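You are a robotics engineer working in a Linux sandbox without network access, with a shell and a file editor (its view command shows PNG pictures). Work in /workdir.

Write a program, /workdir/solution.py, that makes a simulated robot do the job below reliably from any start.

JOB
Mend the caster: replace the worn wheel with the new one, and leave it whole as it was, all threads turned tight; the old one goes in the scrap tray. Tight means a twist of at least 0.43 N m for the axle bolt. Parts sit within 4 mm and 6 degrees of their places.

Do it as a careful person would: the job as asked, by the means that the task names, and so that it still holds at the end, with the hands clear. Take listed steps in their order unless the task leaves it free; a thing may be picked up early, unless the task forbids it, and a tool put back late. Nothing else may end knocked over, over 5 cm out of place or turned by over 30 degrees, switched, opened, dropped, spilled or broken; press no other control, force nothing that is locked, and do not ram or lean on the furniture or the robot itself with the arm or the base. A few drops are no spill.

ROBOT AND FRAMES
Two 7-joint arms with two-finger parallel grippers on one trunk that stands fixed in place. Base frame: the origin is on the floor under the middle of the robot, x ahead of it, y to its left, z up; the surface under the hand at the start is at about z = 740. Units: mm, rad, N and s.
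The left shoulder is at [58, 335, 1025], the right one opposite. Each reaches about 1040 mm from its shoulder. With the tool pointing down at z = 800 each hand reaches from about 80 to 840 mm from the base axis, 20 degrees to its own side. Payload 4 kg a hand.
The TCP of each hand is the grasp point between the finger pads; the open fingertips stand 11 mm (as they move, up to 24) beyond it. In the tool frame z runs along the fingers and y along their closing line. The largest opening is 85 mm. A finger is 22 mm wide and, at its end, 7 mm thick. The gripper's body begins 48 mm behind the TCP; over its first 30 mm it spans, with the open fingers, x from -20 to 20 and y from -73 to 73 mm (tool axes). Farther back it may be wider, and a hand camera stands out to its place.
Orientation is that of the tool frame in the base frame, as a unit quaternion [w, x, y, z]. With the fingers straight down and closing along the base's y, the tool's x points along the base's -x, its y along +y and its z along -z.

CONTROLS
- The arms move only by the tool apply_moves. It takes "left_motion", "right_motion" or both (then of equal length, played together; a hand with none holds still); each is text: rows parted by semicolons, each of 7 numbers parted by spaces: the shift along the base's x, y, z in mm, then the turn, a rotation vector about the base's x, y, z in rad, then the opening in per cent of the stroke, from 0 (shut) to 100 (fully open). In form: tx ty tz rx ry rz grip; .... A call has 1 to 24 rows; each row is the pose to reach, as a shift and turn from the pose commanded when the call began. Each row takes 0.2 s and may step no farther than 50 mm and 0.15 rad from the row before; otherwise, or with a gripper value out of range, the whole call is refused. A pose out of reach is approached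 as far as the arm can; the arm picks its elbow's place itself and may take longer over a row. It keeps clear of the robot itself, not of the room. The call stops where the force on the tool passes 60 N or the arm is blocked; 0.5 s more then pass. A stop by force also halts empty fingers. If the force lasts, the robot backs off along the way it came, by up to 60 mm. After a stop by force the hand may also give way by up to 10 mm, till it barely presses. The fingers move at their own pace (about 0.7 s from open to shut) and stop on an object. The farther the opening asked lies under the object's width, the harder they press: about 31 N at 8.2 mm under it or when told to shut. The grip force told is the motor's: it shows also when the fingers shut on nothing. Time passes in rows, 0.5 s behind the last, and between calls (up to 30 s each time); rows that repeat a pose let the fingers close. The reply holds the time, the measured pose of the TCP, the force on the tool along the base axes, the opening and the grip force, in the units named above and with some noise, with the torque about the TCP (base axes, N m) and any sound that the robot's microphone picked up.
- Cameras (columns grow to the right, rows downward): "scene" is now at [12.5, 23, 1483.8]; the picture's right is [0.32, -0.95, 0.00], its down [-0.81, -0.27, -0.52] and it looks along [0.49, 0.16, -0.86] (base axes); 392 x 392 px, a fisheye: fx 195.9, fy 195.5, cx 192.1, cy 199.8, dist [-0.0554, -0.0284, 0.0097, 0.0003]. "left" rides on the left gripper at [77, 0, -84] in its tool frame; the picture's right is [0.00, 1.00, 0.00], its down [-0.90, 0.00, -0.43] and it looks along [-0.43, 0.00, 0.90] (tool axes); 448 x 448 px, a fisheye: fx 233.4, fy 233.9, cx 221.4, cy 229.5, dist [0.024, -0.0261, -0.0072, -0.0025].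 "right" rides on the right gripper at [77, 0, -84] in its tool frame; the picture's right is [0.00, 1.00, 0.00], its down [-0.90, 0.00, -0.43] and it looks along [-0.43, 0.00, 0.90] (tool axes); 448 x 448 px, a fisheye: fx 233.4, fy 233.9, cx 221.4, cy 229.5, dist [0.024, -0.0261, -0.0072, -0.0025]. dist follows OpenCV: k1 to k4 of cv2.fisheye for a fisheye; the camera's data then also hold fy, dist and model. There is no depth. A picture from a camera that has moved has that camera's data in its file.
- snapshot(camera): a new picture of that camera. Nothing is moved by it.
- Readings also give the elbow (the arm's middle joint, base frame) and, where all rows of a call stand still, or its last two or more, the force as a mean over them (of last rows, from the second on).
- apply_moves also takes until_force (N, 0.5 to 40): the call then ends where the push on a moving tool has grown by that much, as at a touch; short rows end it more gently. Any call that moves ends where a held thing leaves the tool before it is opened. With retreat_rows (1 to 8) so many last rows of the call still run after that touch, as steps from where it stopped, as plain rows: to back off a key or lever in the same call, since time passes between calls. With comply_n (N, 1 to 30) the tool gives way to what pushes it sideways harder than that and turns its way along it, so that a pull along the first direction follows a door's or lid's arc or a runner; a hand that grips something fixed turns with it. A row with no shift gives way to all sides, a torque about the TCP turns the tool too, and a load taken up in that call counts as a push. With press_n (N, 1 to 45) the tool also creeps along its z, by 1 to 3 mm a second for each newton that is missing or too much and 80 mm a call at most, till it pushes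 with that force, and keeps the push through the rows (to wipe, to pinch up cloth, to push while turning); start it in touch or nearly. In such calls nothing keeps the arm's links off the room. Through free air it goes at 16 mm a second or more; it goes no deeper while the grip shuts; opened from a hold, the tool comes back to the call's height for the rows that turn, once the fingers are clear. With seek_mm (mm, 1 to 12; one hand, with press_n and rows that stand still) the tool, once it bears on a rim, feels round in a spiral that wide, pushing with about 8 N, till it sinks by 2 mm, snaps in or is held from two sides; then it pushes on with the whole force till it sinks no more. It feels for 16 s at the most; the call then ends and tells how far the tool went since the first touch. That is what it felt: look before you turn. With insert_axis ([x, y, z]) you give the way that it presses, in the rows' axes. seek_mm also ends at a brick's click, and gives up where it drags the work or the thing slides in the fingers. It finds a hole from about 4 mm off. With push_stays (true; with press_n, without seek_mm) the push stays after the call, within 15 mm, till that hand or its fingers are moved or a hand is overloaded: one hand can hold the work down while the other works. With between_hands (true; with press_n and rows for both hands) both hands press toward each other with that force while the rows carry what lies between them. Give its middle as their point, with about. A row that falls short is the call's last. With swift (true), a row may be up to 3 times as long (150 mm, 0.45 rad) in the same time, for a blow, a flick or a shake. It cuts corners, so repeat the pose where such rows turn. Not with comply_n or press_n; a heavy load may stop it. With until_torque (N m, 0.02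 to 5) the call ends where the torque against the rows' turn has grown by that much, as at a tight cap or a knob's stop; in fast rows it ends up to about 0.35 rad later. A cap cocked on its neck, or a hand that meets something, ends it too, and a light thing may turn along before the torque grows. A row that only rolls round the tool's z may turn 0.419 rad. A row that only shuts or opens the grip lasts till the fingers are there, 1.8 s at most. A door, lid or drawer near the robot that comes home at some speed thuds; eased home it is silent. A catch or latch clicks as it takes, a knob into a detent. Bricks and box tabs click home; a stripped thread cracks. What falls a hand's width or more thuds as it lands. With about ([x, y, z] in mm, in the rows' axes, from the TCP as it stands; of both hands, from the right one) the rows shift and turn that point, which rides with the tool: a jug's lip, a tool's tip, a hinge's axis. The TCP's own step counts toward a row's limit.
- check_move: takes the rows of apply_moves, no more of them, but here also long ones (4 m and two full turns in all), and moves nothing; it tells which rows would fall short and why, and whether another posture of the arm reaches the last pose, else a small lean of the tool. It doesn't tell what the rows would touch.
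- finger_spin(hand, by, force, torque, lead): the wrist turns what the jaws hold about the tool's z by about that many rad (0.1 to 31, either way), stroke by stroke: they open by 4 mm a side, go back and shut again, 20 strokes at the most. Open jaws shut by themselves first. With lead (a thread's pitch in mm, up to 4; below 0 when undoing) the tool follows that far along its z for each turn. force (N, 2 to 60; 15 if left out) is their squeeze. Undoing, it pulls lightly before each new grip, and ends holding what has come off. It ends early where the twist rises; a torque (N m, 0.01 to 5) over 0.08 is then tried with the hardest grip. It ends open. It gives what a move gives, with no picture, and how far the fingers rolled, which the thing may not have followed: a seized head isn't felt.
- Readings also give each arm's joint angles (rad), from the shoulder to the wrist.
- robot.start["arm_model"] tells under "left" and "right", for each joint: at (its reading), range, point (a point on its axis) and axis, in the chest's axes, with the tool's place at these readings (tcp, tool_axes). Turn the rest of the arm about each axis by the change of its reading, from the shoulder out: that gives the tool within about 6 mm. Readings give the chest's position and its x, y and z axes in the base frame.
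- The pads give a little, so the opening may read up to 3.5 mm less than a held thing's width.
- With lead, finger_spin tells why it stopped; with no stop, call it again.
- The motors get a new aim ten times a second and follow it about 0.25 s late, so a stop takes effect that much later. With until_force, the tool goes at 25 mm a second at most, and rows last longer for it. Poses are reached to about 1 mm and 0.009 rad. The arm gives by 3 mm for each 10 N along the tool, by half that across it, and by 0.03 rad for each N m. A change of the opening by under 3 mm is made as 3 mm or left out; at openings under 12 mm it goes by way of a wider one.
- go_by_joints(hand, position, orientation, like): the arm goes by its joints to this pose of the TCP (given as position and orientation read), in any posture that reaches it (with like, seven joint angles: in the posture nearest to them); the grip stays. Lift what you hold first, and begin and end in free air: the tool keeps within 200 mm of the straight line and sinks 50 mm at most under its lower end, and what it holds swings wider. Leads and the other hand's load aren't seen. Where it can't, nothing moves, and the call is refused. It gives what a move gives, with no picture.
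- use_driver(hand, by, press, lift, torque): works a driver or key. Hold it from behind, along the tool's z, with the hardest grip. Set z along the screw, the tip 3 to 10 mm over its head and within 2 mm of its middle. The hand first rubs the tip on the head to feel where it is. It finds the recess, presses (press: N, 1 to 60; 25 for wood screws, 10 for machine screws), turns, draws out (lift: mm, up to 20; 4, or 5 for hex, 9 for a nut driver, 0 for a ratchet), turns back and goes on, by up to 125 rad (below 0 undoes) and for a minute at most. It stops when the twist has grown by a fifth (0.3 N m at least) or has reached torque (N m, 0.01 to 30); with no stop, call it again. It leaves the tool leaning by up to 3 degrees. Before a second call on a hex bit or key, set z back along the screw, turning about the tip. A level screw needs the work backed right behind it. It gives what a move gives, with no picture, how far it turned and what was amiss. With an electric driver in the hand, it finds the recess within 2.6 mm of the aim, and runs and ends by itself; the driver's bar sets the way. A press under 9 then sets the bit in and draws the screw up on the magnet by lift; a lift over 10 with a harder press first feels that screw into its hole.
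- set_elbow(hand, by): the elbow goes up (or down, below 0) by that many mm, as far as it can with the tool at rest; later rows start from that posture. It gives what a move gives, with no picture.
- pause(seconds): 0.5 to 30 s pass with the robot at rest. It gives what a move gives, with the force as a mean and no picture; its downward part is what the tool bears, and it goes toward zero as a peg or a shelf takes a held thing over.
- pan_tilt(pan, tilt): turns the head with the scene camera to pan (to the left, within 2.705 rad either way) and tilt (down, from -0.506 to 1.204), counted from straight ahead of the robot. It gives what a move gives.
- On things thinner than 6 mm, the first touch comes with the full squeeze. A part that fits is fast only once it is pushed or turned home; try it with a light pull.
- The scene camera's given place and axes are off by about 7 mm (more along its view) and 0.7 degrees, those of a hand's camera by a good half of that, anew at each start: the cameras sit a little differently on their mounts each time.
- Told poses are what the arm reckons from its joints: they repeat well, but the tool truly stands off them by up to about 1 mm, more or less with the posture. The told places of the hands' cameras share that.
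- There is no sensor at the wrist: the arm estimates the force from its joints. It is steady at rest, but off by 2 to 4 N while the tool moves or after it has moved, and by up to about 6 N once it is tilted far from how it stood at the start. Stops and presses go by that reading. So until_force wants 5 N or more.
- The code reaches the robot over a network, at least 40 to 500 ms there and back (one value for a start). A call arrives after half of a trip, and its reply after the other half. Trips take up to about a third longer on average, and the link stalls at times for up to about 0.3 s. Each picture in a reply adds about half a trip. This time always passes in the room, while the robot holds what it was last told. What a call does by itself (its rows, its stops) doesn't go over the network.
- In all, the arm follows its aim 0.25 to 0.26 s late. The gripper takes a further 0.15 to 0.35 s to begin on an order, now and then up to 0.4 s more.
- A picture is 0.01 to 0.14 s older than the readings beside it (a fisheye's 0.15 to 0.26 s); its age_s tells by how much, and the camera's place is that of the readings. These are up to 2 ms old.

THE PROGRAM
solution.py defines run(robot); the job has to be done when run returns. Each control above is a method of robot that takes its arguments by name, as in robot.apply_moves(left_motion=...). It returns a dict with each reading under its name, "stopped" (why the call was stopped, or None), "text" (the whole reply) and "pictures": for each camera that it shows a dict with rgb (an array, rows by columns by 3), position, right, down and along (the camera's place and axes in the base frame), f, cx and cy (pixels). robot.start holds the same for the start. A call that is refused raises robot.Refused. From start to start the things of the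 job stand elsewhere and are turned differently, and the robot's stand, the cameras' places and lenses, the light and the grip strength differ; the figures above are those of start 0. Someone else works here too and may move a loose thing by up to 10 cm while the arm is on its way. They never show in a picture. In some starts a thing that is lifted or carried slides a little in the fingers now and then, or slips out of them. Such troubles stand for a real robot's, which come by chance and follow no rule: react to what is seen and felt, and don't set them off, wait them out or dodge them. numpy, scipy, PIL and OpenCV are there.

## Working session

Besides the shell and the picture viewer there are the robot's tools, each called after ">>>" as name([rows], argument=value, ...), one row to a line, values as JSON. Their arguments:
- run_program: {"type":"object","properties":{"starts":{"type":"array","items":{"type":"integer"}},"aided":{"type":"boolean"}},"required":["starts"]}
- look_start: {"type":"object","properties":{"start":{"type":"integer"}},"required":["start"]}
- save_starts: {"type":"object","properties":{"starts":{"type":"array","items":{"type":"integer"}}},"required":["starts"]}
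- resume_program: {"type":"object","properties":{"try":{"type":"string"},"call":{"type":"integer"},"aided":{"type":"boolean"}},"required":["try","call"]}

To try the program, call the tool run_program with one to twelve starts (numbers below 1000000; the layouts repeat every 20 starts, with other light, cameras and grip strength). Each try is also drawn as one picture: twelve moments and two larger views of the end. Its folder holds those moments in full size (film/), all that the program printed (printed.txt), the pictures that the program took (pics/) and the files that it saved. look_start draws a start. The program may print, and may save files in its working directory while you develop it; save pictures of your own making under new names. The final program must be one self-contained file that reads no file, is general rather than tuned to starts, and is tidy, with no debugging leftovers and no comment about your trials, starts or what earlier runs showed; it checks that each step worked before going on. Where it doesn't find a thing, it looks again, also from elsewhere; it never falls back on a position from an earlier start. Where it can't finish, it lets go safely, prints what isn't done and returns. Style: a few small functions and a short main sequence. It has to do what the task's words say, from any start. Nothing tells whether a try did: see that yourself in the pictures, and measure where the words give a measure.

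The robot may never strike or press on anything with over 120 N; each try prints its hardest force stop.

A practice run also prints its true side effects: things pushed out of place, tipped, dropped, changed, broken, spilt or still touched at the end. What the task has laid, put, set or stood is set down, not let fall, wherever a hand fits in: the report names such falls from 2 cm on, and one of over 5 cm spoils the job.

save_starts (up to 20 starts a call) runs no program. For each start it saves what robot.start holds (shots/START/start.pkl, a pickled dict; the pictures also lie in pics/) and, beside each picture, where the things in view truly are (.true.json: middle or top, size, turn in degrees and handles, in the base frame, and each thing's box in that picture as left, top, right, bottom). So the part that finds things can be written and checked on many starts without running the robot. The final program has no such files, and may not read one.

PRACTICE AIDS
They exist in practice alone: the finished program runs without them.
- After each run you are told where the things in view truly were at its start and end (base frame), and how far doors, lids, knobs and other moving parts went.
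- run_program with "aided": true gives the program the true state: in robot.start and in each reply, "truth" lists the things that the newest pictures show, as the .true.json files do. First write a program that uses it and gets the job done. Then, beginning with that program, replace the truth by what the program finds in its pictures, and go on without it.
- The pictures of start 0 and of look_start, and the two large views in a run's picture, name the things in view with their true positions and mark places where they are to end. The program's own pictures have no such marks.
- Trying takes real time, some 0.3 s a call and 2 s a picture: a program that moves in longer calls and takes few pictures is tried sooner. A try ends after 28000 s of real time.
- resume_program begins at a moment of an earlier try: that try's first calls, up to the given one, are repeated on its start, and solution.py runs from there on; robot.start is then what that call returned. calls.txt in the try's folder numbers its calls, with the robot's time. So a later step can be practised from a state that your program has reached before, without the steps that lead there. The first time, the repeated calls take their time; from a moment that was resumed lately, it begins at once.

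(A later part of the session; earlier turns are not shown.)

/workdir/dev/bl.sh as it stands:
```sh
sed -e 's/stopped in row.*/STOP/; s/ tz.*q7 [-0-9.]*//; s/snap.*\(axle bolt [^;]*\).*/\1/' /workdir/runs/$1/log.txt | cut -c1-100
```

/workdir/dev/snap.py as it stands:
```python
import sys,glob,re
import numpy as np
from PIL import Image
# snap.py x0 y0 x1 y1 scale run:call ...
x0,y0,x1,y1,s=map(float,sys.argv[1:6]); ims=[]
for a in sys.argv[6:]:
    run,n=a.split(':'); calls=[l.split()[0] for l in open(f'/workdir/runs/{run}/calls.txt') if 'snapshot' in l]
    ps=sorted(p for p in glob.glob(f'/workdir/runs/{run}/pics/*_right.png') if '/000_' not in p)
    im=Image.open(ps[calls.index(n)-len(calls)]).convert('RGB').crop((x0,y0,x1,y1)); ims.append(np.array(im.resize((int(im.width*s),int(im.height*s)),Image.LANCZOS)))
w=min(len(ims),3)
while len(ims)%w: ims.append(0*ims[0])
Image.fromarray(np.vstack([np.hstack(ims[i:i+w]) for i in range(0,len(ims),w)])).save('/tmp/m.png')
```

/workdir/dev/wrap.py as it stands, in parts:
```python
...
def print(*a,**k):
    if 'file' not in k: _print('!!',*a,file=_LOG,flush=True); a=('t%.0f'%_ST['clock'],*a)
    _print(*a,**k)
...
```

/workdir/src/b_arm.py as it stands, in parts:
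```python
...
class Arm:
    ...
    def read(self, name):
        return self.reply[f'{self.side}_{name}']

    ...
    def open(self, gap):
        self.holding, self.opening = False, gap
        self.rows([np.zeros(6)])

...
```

>>> resume_program(try="runs/091_start4001", call=201, aided=true)

```text
start 4001: the program ran to its end; ended at 1686 s after 520 calls; force stops 0; side effects: none; picture: runs/097_start4001/film.png
truly, at the start (base frame, mm): caster holder middle [416.0, 11.0, 799.0], turned -92.0 degrees; new wheel middle [485.0, -185.0, 809.0], turned -89.0 degrees; thread guard middle [361.0, 13.0, 834.0], turned -92.0 degrees; bolt cover middle [361.0, 13.0, 863.0], turned -92.0 degrees; worn wheel middle [361.0, 13.0, 826.0], turned -92.0 degrees; scrap tray top [460.0, 280.0, 744.0], turned -90.0 degrees; hex key middle [474.0, -333.0, 804.0], turned -114.0 degrees; wheel stand middle [485.0, -185.0, 770.0], turned -89.0 degrees; tool block middle [496.0, -332.0, 765.0], turned -114.0 degrees; scrap tray middle [460.0, 280.0, 760.0], turned -90.0 degrees; leaflet middle [719.0, -10.0, 873.0], turned -73.0 degrees
truly, at the end (base frame, mm): caster holder middle [337.0, 69.0, 799.0], turned 30.0 degrees; new wheel middle [364.0, 20.0, 826.0], turned 58.0 degrees; thread guard middle [364.0, 21.0, 834.0], turned 53.0 degrees; axle bolt middle [534.0, -321.0, 783.0], turned -112.0 degrees; bolt cover middle [337.0, -157.0, 749.0], turned -109.0 degrees; worn wheel middle [455.0, 269.0, 758.0], turned -52.0 degrees; scrap tray top [460.0, 280.0, 744.0], turned -90.0 degrees; hex key middle [474.0, -330.0, 804.0], turned -113.0 degrees; tool block middle [497.0, -331.0, 765.0], turned -114.0 degrees; wheel stand middle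 [485.0, -185.0, 770.0], turned -89.0 degrees; leaflet middle [719.0, -10.0, 873.0], turned -73.0 degrees
t626 0 0.07 10 calls 13 38 top 867.9
t1112 park_bolt: the bolt did not come off its thread
t1230 6 -0.1 2 calls 12 233 top 883.4
t1388 -5 0.15 6 calls 13 38 top 867.8
t1538 0 -0.07 10 calls 13 40 top 867.7
t1686 0 0 -4 calls 13 37 top 867.8
t1686 end
```

```bash
cd /workdir && sed -e 's/stopped in row.*/STOP/; s/ q7 [-0-9.]*//; s/snap.*er holder \([^;]*\).*\(axle bolt [^;]*\).*/H \1 \2/' runs/097_start4001/log.txt | cut -c1-150 > /tmp/l.txt; n=$(grep -n "== put_bolt_in" /tmp/l.txt | sed -n 2p | cut -d: -f1); sed -n "$((n+7)),$((n+46))p" /tmp/l.txt; grep -o "#[0-9]* H [^a]*" /tmp/l.txt | uniq -f1 | tr '\n' ' '
```

```text
  #80 648 r  [366.5 7.9 954.1] F[-1 -0 -1] tz-0.03 gap12.8   
  #81 651 r  [365.3 7.8 925.2] F[1 1 1] tz0.09 gap12.8 {'until_force': 5} STOP
  #82 652 r  [360.1 15.8 939.6] F[-1 -2 -1] tz-0.09 gap12.8   
  #83 657 r  [360.3 14.6 893.9] F[-3 -3 1] tz0.03 gap12.8 {'until_force': 5} STOP
  #84 659 r  [360.2 16.1 893.9] F[-2 0 -2] tz0.02 gap28.8   
  #85 660 r  [365.0 21.7 933.3] F[-1 1 0] tz0.03 gap28.8   
  #86 661 r  [310.1 -44.6 940.0] F[-1 0 0] tz-0.13 gap28.8   
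  #88 H [416 11 799] y-92 t0 axle bolt [361 13 847] y-75 t6
    see caster [361.2 13.9 854.0] y178 g0.6 m0.84 s0.95
  #89 664 r  [310.2 -44.4 939.9] F[-1 0 -0] tz-0.10 gap0.0   
  #90 666 r  [361.8 14.2 907.1] F[-1 -0 2] tz0.07 gap0.0   
  #91 667 r  [361.6 14.7 905.9] F[0 -2 2] tz0.09 gap0.0 {'until_force': 5} STOP
== park_bolt 667
  #92 668 r  [309.6 -44.8 939.5] F[-1 2 0] tz-0.12 gap0.0   
  #94 H [416 11 799] y-92 t0 axle bolt [361 14 847] y-75 t6
    see caster [361.3 14.2 854.0] y178 g0.6 m0.86 s0.95
  #95 671 r  [309.9 -44.6 939.4] F[-1 2 0] tz-0.10 gap0.0   
  #96 672 r  [361.7 14.7 907.1] F[-3 -1 -1] tz0.11 gap0.0   
  #97 674 r  [361.3 14.6 905.7] F[-2 -1 1] tz0.06 gap0.0 {'until_force': 5} STOP
  #98 675 r  [361.3 14.6 905.6] F[-2 -0 0] tz0.04 gap30.7   
  #99 676 r  [361.2 13.6 913.5] F[1 -0 -1] tz-0.09 gap30.7   
  #100 678 r  [361.3 14.3 879.4] F[-1 -0 -1] tz-0.03 gap30.7 {'until_force': 8}  
  #101 680 r  [361.2 14.3 879.5] F[-1 0 -1] tz-0.02 gap12.8   
  #102 703 r finger_spin [359.7 12.6 879.0] F[-1 1 -1] tz-0.09 gap20.5 {'by': 6, 'lead': 1.25, 'force': 20}  
  #103 704 r  [359.7 12.6 879.0] F[-1 1 -1] tz-0.09 gap36.5   
  #104 705 r  [359.8 13.0 919.6] F[-1 1 -1] tz-0.04 gap36.5   
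  #105 707 r  [360.7 12.8 919.5] F[1 -0 -1] tz-0.01 gap36.5   
  #106 708 r  [359.5 12.9 919.3] F[0 -1 -1] tz-0.05 gap31.4   
  #107 710 r  [361.2 13.6 913.3] F[0 2 -0] tz0.02 gap31.4   
  #108 711 r  [361.2 14.6 914.4] F[-0 1 0] tz-0.04 gap31.4   
  #109 714 r  [361.4 13.9 878.6] F[-0 -1 1] tz-0.02 gap31.4 {'until_force': 8}  
  #110 715 r  [361.7 13.6 878.8] F[-1 -0 1] tz-0.05 gap12.8   
  #111 782 r finger_spin [361.0 13.5 878.8] F[-1 0 0] tz0.06 gap20.5 {'by': -31, 'lead': -0.1, 'force': 20}  
  #112 783 r  [362.0 13.3 877.8] F[-0 -1 0] tz0.03 gap20.5 {'until_force': 5}  
  #113 837 r finger_spin [361.1 12.6 878.0] F[0 2 -0] tz0.02 gap19.5 {'by': -31, 'lead': -0.1, 'force': 20} it turns too hard, or the strokes slip, at
  #114 838 r  [361.1 12.6 878.0] F[0 1 -0] tz0.03 gap35.5   
  #115 839 r  [362.2 11.2 918.7] F[-1 1 0] tz-0.10 gap35.5   
  #116 841 r  [362.1 11.9 917.9] F[0 1 -0] tz-0.05 gap35.5   
== loosen_bolt 841
  #117 844 r  [396.6 -328.3 945.8] F[-1 1 -0] tz-0.13 gap35.5   
#3 H [416 11 799] y-92 t0  #147 H [337 69 799] y30 t0  
```

```bash
cd /workdir && sed -n '/#117 /,/#150 /p' /tmp/l.txt | grep -v "see " | cut -c1-135 | sed -n '6,40p'; grep "#113 " runs/097_start4001/log.txt | cut -c100-; grep -h "finger_spin" runs/081_*/log.txt | grep "'by': -31" | sed 's/.*20} //' | cut -c1-60 | sort | uniq -c
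```

```text
  #123 851 r  [473.6 -332.3 877.6] F[-1 0 0] tz-0.02 gap35.5   
  #124 854 r  [473.6 -332.8 843.1] F[-0 1 1] tz-0.13 gap35.5 {'until_force': 8}  
  #125 855 r  [473.6 -332.8 843.4] F[-0 1 1] tz-0.12 gap17.6   
  #126 858 r  [473.7 -332.5 891.3] F[1 1 -1] tz-0.16 gap17.6 {'until_force': 10}  
  #127 861 r  [310.4 -43.9 1009.9] F[0 1 -0] tz0.05 gap17.6   
  #129 H [416 11 799] y-92 t0 axle bolt [361 13 832] y-16 t0
  #130 865 r  [379.5 13.6 970.4] F[1 0 1] tz-0.02 gap17.6   
  #131 867 r  [379.1 13.3 949.0] F[-0 1 0] tz-0.03 gap17.6 {'until_force': 5} STOP
  #132 868 r  [361.8 14.0 967.1] F[-0 2 1] tz-0.15 gap17.6   
  #133 870 r  [360.9 14.9 967.3] F[1 1 0] tz-0.06 gap17.6   
  #134 871 r  [360.9 13.6 965.0] F[0 0 -1] tz0.01 gap17.6   
  #135 872 r  [360.9 13.8 957.2] F[-0 -0 2] tz0.05 gap17.6 {'until_force': 5} STOP
  #136 878 r  [361.6 17.4 955.4] F[0 7 3] tz-1.59 gap33.6 {'press_n': 4}  
  #137 879 r  [361.7 17.6 955.4] F[-1 0 -1] tz-1.32 gap32.3 {'until_force': 7} STOP
  #138 880 r  [361.6 17.4 955.4] F[-1 1 -1] tz-0.91 gap30.7   
  #139 882 r  [361.7 17.5 955.8] F[-1 0 1] tz-1.37 gap29.4 {'until_force': 7} STOP
  #140 882 r  [361.7 17.5 955.9] F[-2 1 -0] tz-0.99 gap29.1   
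  #141 884 r  [362.7 18.0 956.5] F[-1 1 0] tz0.08 gap17.6 {'until_force': 7} STOP
  #142 884 r  [362.9 18.1 956.6] F[1 0 -0] tz0.01 gap17.6   
  #143 886 r  [360.5 17.1 966.8] F[-1 0 -1] tz-0.04 gap17.6 {'until_force': 7}  
  #144 887 r  [360.6 17.1 997.3] F[-1 0 -0] tz0.03 gap17.6   
  #145 888 r  [310.8 -44.2 1009.1] F[-1 2 -2] tz0.02 gap17.6   
  #147 H [337 69 799] y30 t0 axle bolt [365 21 832] y137 t0
  #148 892 r  [356.2 39.3 971.4] F[-1 2 1] tz-0.04 gap17.6   
  #149 894 r  [355.8 38.4 948.1] F[-2 0 0] tz0.05 gap17.6 {'until_force': 5} STOP
  #150 895 r  [364.3 23.3 966.2] F[-1 0 1] tz-0.04 gap17.6   
.1, 'force': 20} it turns too hard, or the strokes slip, at about 0.24 N m 
     10  
     10 it has come off its thread and is still held 
```

```bash
cd /workdir && sed -n '185,215p' runs/091_start4006/calls.txt | awk '{printf "%s:%s:%s ", $1,$2,substr($4,1,5)}'; echo; ls runs/091_start4006/film; grep -h -B7 -A1 "slipped" runs/068_start200/log.txt | cut -c1-190
```

```text
185:438.1:apply 186:439.2:pause 187:439.2:snaps 188:442.1:apply 189:443.1:pause 190:443.2:snaps 191:445.8:apply 192:446.9:pause 193:446.9:snaps 194:450.4:apply 195:451.4:pause 196:451.5:snaps 197:455.2:apply 198:456.3:pause 199:456.3:snaps 200:461.6:apply 201:462.6:pause 202:462.7:snaps 203:465.2:apply 204:466.2:pause 205:466.3:snaps 206:468.5:apply 207:469.6:pause 208:469.6:snaps 209:472.5:apply 210:473.6:pause 211:473.6:snaps 212:476.2:apply 213:477.3:pause 214:477.3:snaps 215:480.8:apply 
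00_0s.png
01_23s.png
02_51s.png
03_68s.png
04_88s.png
05_119s.png
06_141s.png
07_283s.png
08_336s.png
09_396s.png
10_492s.png
11_560s.png
  #174 419 l go_by_joints [362.4 -166.8 978.6] F[1 1 1] tz-0.17 gap45.9 q7 -1.09   
  #175 check every row is in reach
  #176 421 l  [363.4 -166.5 818.7] F[-0 1 2] tz-0.25 gap45.9 q7 -1.34   
  #177 424 l  [402.6 -169.3 815.0] F[-0 1 1] tz-0.20 gap45.9 q7 -1.35 {'until_force': 8}  
  #178 425 l  [402.3 -169.3 814.8] F[-1 1 1] tz-0.21 gap26.1 q7 -1.35   
  #179 427 l  [402.7 -169.9 834.8] F[-1 5 -4] tz-0.82 gap26.1 q7 -1.32   
  #180 430 l  [292.8 46.1 923.8] F[-0 0 -0] tz-0.05 gap0.0 q7 -1.29  stopped in row 12 (left hand): the held thing left the tool; the commanded pose is now the heard=thud
!! fit_new_wheel: it slipped out of the fingers
  #181 431 l  [293.0 46.2 923.8] F[0 -0 0] tz0.03 gap15.9 q7 -1.29   
```

```bash
cd /workdir && sed -n '156,186p' runs/091_start4006/calls.txt | awk '{printf "%s:%s:%s ", $1,$2,substr($4,1,5)}'; echo; python - <<'E'
import glob,re
for f in sorted(glob.glob('/workdir/runs/081_*/log.txt')+glob.glob('/workdir/runs/078_*/log.txt')):
    t=open(f).read()
    if '== fit_new' not in t: continue
    s=t[t.index('== fit_new'):]; s=s[s.index('check every'):]
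    print(f[14:-8], re.findall(r' ([lr]) ',s)[0], re.findall(r'gap(2\d\.\d)',s)[:6], [x for x in re.findall(r'F(\[[^]]*\])',s)[2:6]])
E
python dev/snap.py 60 20 400 330 1.1 091_start4006:187 091_start4006:190
```

```text
156:379.3:apply 157:381.5:apply 158:382.4:apply 159:390.3:go_by 160:394.6:apply 161:395.6:pause 162:395.7:snaps 163:398.1:apply 164:399.2:pause 165:399.2:snaps 166:401.6:apply 167:402.7:pause 168:402.8:snaps 169:406.3:go_by 170:407.5:apply 171:413.6:go_by 172:413.6:check 173:415.4:apply 174:418.0:apply 175:419.3:apply 176:420.7:apply 177:422.1:apply 178:423.5:apply 179:424.5:apply 180:425.5:apply 181:431.3:go_by 182:434.7:apply 183:435.8:pause 184:435.8:snaps 185:438.1:apply 186:439.2:pause 
078_start2002 l ['26.4', '26.0', '26.0', '26.0', '26.0', '26.0'] ['[-0 2 1]', '[-1 3 0]', '[-1 3 0]', '[-0 2 -1]']
078_start2003 l ['26.4', '26.4', '26.1', '26.1', '26.1', '26.1'] ['[1 2 -3]', '[2 2 -6]', '[1 2 -6]', '[2 3 -4]']
078_start2004 r ['26.2', '26.2', '26.2', '26.2', '26.2', '25.8'] ['[1 3 5]', '[3 4 2]', '[1 3 3]', '[2 3 4]']
078_start2005 l ['26.0', '26.0', '26.0', '26.0', '26.0', '26.0'] ['[-3 2 -1]', '[0 2 -4]', '[-2 2 -2]', '[-2 3 -2]']
078_start2006 l ['26.0', '26.0', '26.0', '26.0', '26.0', '26.0'] ['[0 -0 0]', '[2 -2 -3]', '[2 -0 -4]', '[1 2 -3]']
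078_start2007 l ['26.4', '26.4', '26.4', '26.4', '26.4', '26.4'] ['[-3 2 -2]', '[-1 2 -4]', '[0 2 -4]', '[-2 2 -3]']
078_start2008 l ['25.9', '25.9', '25.9', '25.9', '25.9', '25.9'] ['[-1 1 -4]', '[1 2 -8]', '[-1 -0 -8]', '[-0 1 -7]']
078_start2010 l ['26.5', '26.5', '26.5', '26.5', '26.5', '26.5'] ['[-0 0 1]', '[-1 -1 -1]', '[-1 0 -1]', '[-0 -0 -1]']
078_start2011 l ['26.4', '26.4', '26.0', '26.0', '26.0', '26.0'] ['[-2 0 -4]', '[-0 0 -6]', '[-1 -1 -4]', '[-0 1 -4]']
078_start2012 r ['26.5', '27.5', '27.3', '27.3', '27.3', '27.3'] ['[3 -0 0]', '[3 -1 -2]', '[2 -0 -4]', '[1 -0 -3]']
078_start2013 l ['26.5', '26.5', '26.0', '26.0', '26.0', '26.0'] ['[-2 1 1]', '[-2 1 1]', '[-1 1 -2]', '[1 0 -2]']
081_start1013 l ['25.8', '25.8', '25.8', '25.8', '25.8', '25.8'] ['[-2 5 -3]', '[-2 4 -6]', '[-2 3 -5]', '[-2 4 -5]']
081_start200 l ['26.1', '26.1', '26.1', '26.1', '26.1', '26.1'] ['[-2 4 1]', '[-2 4 1]', '[-0 3 -3]', '[0 -0 -2]']
081_start2004 r ['25.8', '25.8', '25.8', '25.8', '25.8', '25.8'] ['[1 3 4]', '[0 2 2]', '[1 4 3]', '[-0 5 5]']
081_start2009 l ['26.1', '26.1', '26.1', '26.1', '26.1', '26.1'] ['[0 -1 -2]', '[1 -2 -6]', '[2 -3 -4]', '[1 -2 -2]']
081_start2012 r ['25.9', '25.9', '25.9', '25.9', '25.9', '25.9'] ['[2 0 -1]', '[3 -0 -3]', '[1 -1 -4]', '[2 -2 -2]']
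081_start3003 l ['26.5', '26.5', '26.5', '26.5', '26.5', '26.5'] ['[0 -2 -2]', '[-2 -2 0]', '[-2 -1 -0]', '[-2 -0 -4]']
081_start3005 l ['26.4', '26.4', '26.4', '26.4', '26.4', '26.4'] ['[-0 3 2]', '[-2 3 2]', '[-2 3 1]', '[-1 3 -1]']
081_start3007 l ['26.2', '26.2', '26.2', '25.9', '25.9', '25.9'] ['[0 0 1]', '[1 -0 1]', '[2 0 -2]', '[2 -1 -2]']
081_start3011 l ['26.4', '26.4', '26.0', '26.0', '26.0', '26.0'] ['[3 2 -1]', '[2 2 -0]', '[2 2 -0]', '[3 2 -4]']
081_start410 l ['26.0', '26.0', '26.0', '26.0', '26.0', '26.0'] ['[4 1 -0]', '[4 1 1]', '[3 -0 2]', '[6 1 -4]']
```

View /tmp/m.png

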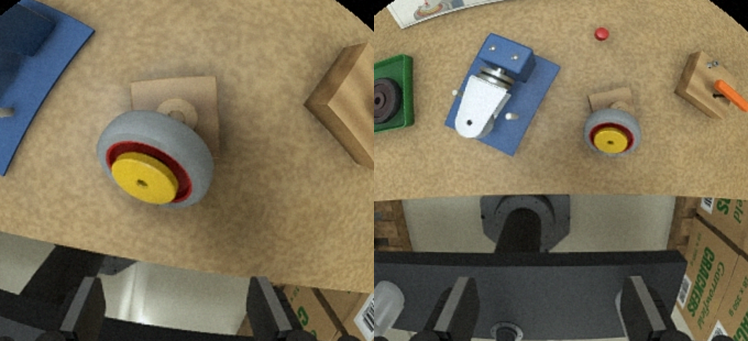

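```bash
cd /workdir && python - <<'E'
import glob,re
import numpy as np
n=0
for f in sorted(glob.glob('/workdir/runs/0[5-8]*/log.txt')):
    pos=None; out=[]; step=''; held=0
    for l in open(f):
        if l.startswith('=='): step=l.split()[1]
        m=re.search(r' r +\w* \[(\S+) (\S+) (\S+)\].*gap(\S+)',l)
        if m: pos=np.array([float(x) for x in m.groups()[:3]]); gap=float(m.group(4))
        for name,g,z0 in (('hex key',17.6,39),('axle bolt',12.8,43),('olt cover',24.6,17),('ead guard',55.5,25)):
            k=re.search(name+r' \[(\S+) (\S+) (\S+)\] y\S+ t(\d+)',l)
            if k and pos is not None and abs(gap-g)<1.2:
                d=np.array([float(x) for x in k.groups()[:3]])-pos
                if np.linalg.norm(d)<70:
                    held+=1
                    if (int(k.group(4))>=3 and np.hypot(*(pos[:2]-[60,-330]))<640) or np.hypot(*d[:2])>3.5 or (name!='ead guard' and abs(d[2]+z0)>4): out.append(f'{step[:9]}:{name[-4:]}{d.round().astype(int).tolist()}t{k.group(4)}')
    n+=held>3
    if out: print(f[14:-8],*list(dict.fromkeys(out))[:4])
print(n)
E
```

```text
050_start0 park_bolt:bolt[1, 1, -50]t0
050_start1 loosen_bo: key[0, 1, -43]t0 return_ke: key[0, 0, -49]t1
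050_start10 park_bolt:bolt[1, 1, -51]t1
050_start11 park_bolt:bolt[0, 1, -51]t1
050_start16 park_bolt:bolt[0, 1, -50]t1 park_bolt:bolt[0, 0, -50]t0
050_start17 park_bolt:bolt[1, 1, -50]t1 tighten_b: key[0, 0, -45]t1 return_ke: key[1, 1, -44]t1
054_start0 park_bolt:bolt[-1, 0, -51]t0 move_guar:uard[1, 1, -28]t13 move_guar:uard[4, 0, -27]t21 move_guar:uard[3, 0, -28]t20
054_start13 loosen_bo: key[0, 0, -44]t0 return_ke: key[0, 0, -44]t0
054_start14 park_bolt:bolt[0, 0, -55]t1
054_start16 tighten_b: key[-1, -1, -44]t1 return_ke: key[-1, 0, -43]t1 return_ke: key[-1, 0, -44]t0 return_ke: key[-2, 0, -44]t0
055_start0 park_bolt:bolt[0, 1, -52]t1 tighten_b: key[-1, -1, -43]t1
055_start1 return_ke: key[1, 0, -44]t1 park_bolt:bolt[-1, 0, -52]t0
055_start14 park_bolt:bolt[1, 0, -56]t0
055_start16 tighten_b: key[0, -1, -46]t1 tighten_b: key[0, 0, -53]t1 return_ke: key[-1, 1, -52]t1
055_start17 loosen_bo: key[0, 1, -35]t0 loosen_bo: key[1, 1, -35]t0 loosen_bo: key[0, 0, -34]t0 park_bolt:bolt[0, 0, -51]t1
055_start3 park_bolt:bolt[0, 1, -51]t1
055_start7 park_bolt:bolt[0, 0, -50]t0
055_start9 park_bolt:bolt[1, 0, -52]t1
059_start0 stand_up: key[3, 0, -45]t2 stand_up: key[2, 1, -51]t3 stand_up: key[1, 0, -50]t4 stand_up: key[1, 1, -50]t4
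066_start14 :bolt[1, -1, -48]t0
068_start200 park_bolt:bolt[1, 0, -48]t0
068_start221 park_bolt:bolt[0, 0, -48]t1
068_start242 park_bolt:bolt[0, 0, -48]t0
068_start263 park_bolt:bolt[1, 0, -48]t1
068_start284 loosen_bo: key[-1, 0, -45]t1 return_ke: key[-1, 0, -51]t1 park_bolt:bolt[0, 0, -48]t1
068_start305 park_bolt:bolt[1, 0, -47]t1
068_start326 park_bolt:bolt[1, 0, -47]t0
068_start347 park_bolt:bolt[0, 1, -47]t1
068_start368 park_bolt:bolt[1, 1, -48]t1
068_start389 park_bolt:bolt[0, 1, -47]t0
068_start410 park_bolt:bolt[1, 1, -48]t1
068_start431 park_bolt:bolt[0, 1, -47]t0
076_start410 tighten_b: key[0, 1, -48]t1 tighten_b: key[1, 0, -48]t0 tighten_b: key[0, 0, -47]t1 tighten_b: key[0, 0, -47]t0
078_start2002 park_bolt:bolt[0, 0, -48]t0
078_start2003 park_bolt:bolt[1, 0, -48]t1
078_start2004 loosen_bo: key[0, 0, -50]t1 return_ke: key[0, 0, -50]t1 park_bolt:bolt[0, 0, -47]t1
078_start2005 park_bolt:bolt[0, 0, -48]t0
078_start2006 park_bolt:bolt[-1, 2, -47]t1
078_start2007 loosen_bo: key[0, 0, -46]t0 return_ke: key[0, 1, -46]t0 park_bolt:bolt[1, 0, -47]t1 tighten_b: key[1, 0, -45]t1
078_start2008 return_ke: key[-1, 0, -45]t0 park_bolt:bolt[0, 0, -48]t1 tighten_b: key[0, -1, -49]t1 return_ke: key[-1, 0, -48]t1
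078_start2009 park_bolt:bolt[0, 1, -47]t1
078_start2010 loosen_bo: key[1, 0, -44]t0 return_ke: key[0, 0, -44]t0 park_bolt:bolt[-1, 0, -48]t1 return_ke: key[0, 0, -44]t1
078_start2011 park_bolt:bolt[0, 1, -48]t1 tighten_b: key[0, 0, -45]t0 return_ke: key[-1, 1, -46]t0
078_start2012 park_bolt:bolt[1, 0, -48]t0
078_start2013 park_bolt:bolt[-1, 1, -48]t1
080_start2009 return_ke: key[0, 0, -45]t1 park_bolt:bolt[1, 0, -48]t1
080_start2012 park_bolt:bolt[0, 0, -48]t0
081_start1013 loosen_bo: key[-2, 0, -44]t1 return_ke: key[-2, 1, -44]t0 park_bolt:bolt[-1, 2, -48]t1 return_ke: key[-1, 0, -48]t1
081_start200 tighten_b: key[0, 0, -43]t0 return_ke: key[0, 0, -44]t0
081_start2004 return_ke: key[1, 0, -44]t1 park_bolt:bolt[0, 0, -48]t0 tighten_b: key[0, 0, -49]t0 return_ke: key[0, 0, -48]t1
081_start2009 loosen_bo: key[0, 0, -47]t1 return_ke: key[0, 0, -51]t1 park_bolt:bolt[0, 0, -48]t1 tighten_b: key[0, 0, -53]t1
081_start2012 return_ke: key[0, 0, -45]t0 park_bolt:bolt[0, 1, -47]t1
081_start3003 park_bolt:bolt[0, 1, -48]t0
081_start3005 return_ke: key[0, 0, -44]t0 park_bolt:bolt[0, 0, -48]t0 put_cover:over[1, 1, -17]t179
081_start3007 park_bolt:bolt[0, 0, -48]t1 tighten_b: key[0, 0, -44]t1 return_ke: key[0, 0, -45]t1
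081_start3011 park_bolt:bolt[0, 0, -48]t0
081_start410 return_ke: key[-1, 0, -45]t0 park_bolt:bolt[0, 1, -48]t0
089_start410 tighten_b: key[2, 1, -39]t4 tighten_b: key[2, 2, -37]t4 tighten_b: key[1, 3, -38]t4 tighten_b: key[2, 3, -38]t4
60
```

```bash
cd /workdir && mkdir -p old/src_098 && cp src/*.py old/src_098/ && sh mk.sh final && wc -l solution.py && python -m py_compile solution.py && awk 'length>120' solution.py | wc -l && cat mk.sh && cp solution.py old/solution_098.py
```

```text
1179 solution.py
1179 solution.py
0
cd /workdir; cat src/*.py > solution.py; [ "$1" = final ] || cat dev/wrap.py >> solution.py; python -m pyflakes solution.py 2>/dev/null; python -c "import ast;ast.parse(open('solution.py').read())"; wc -l solution.py
```

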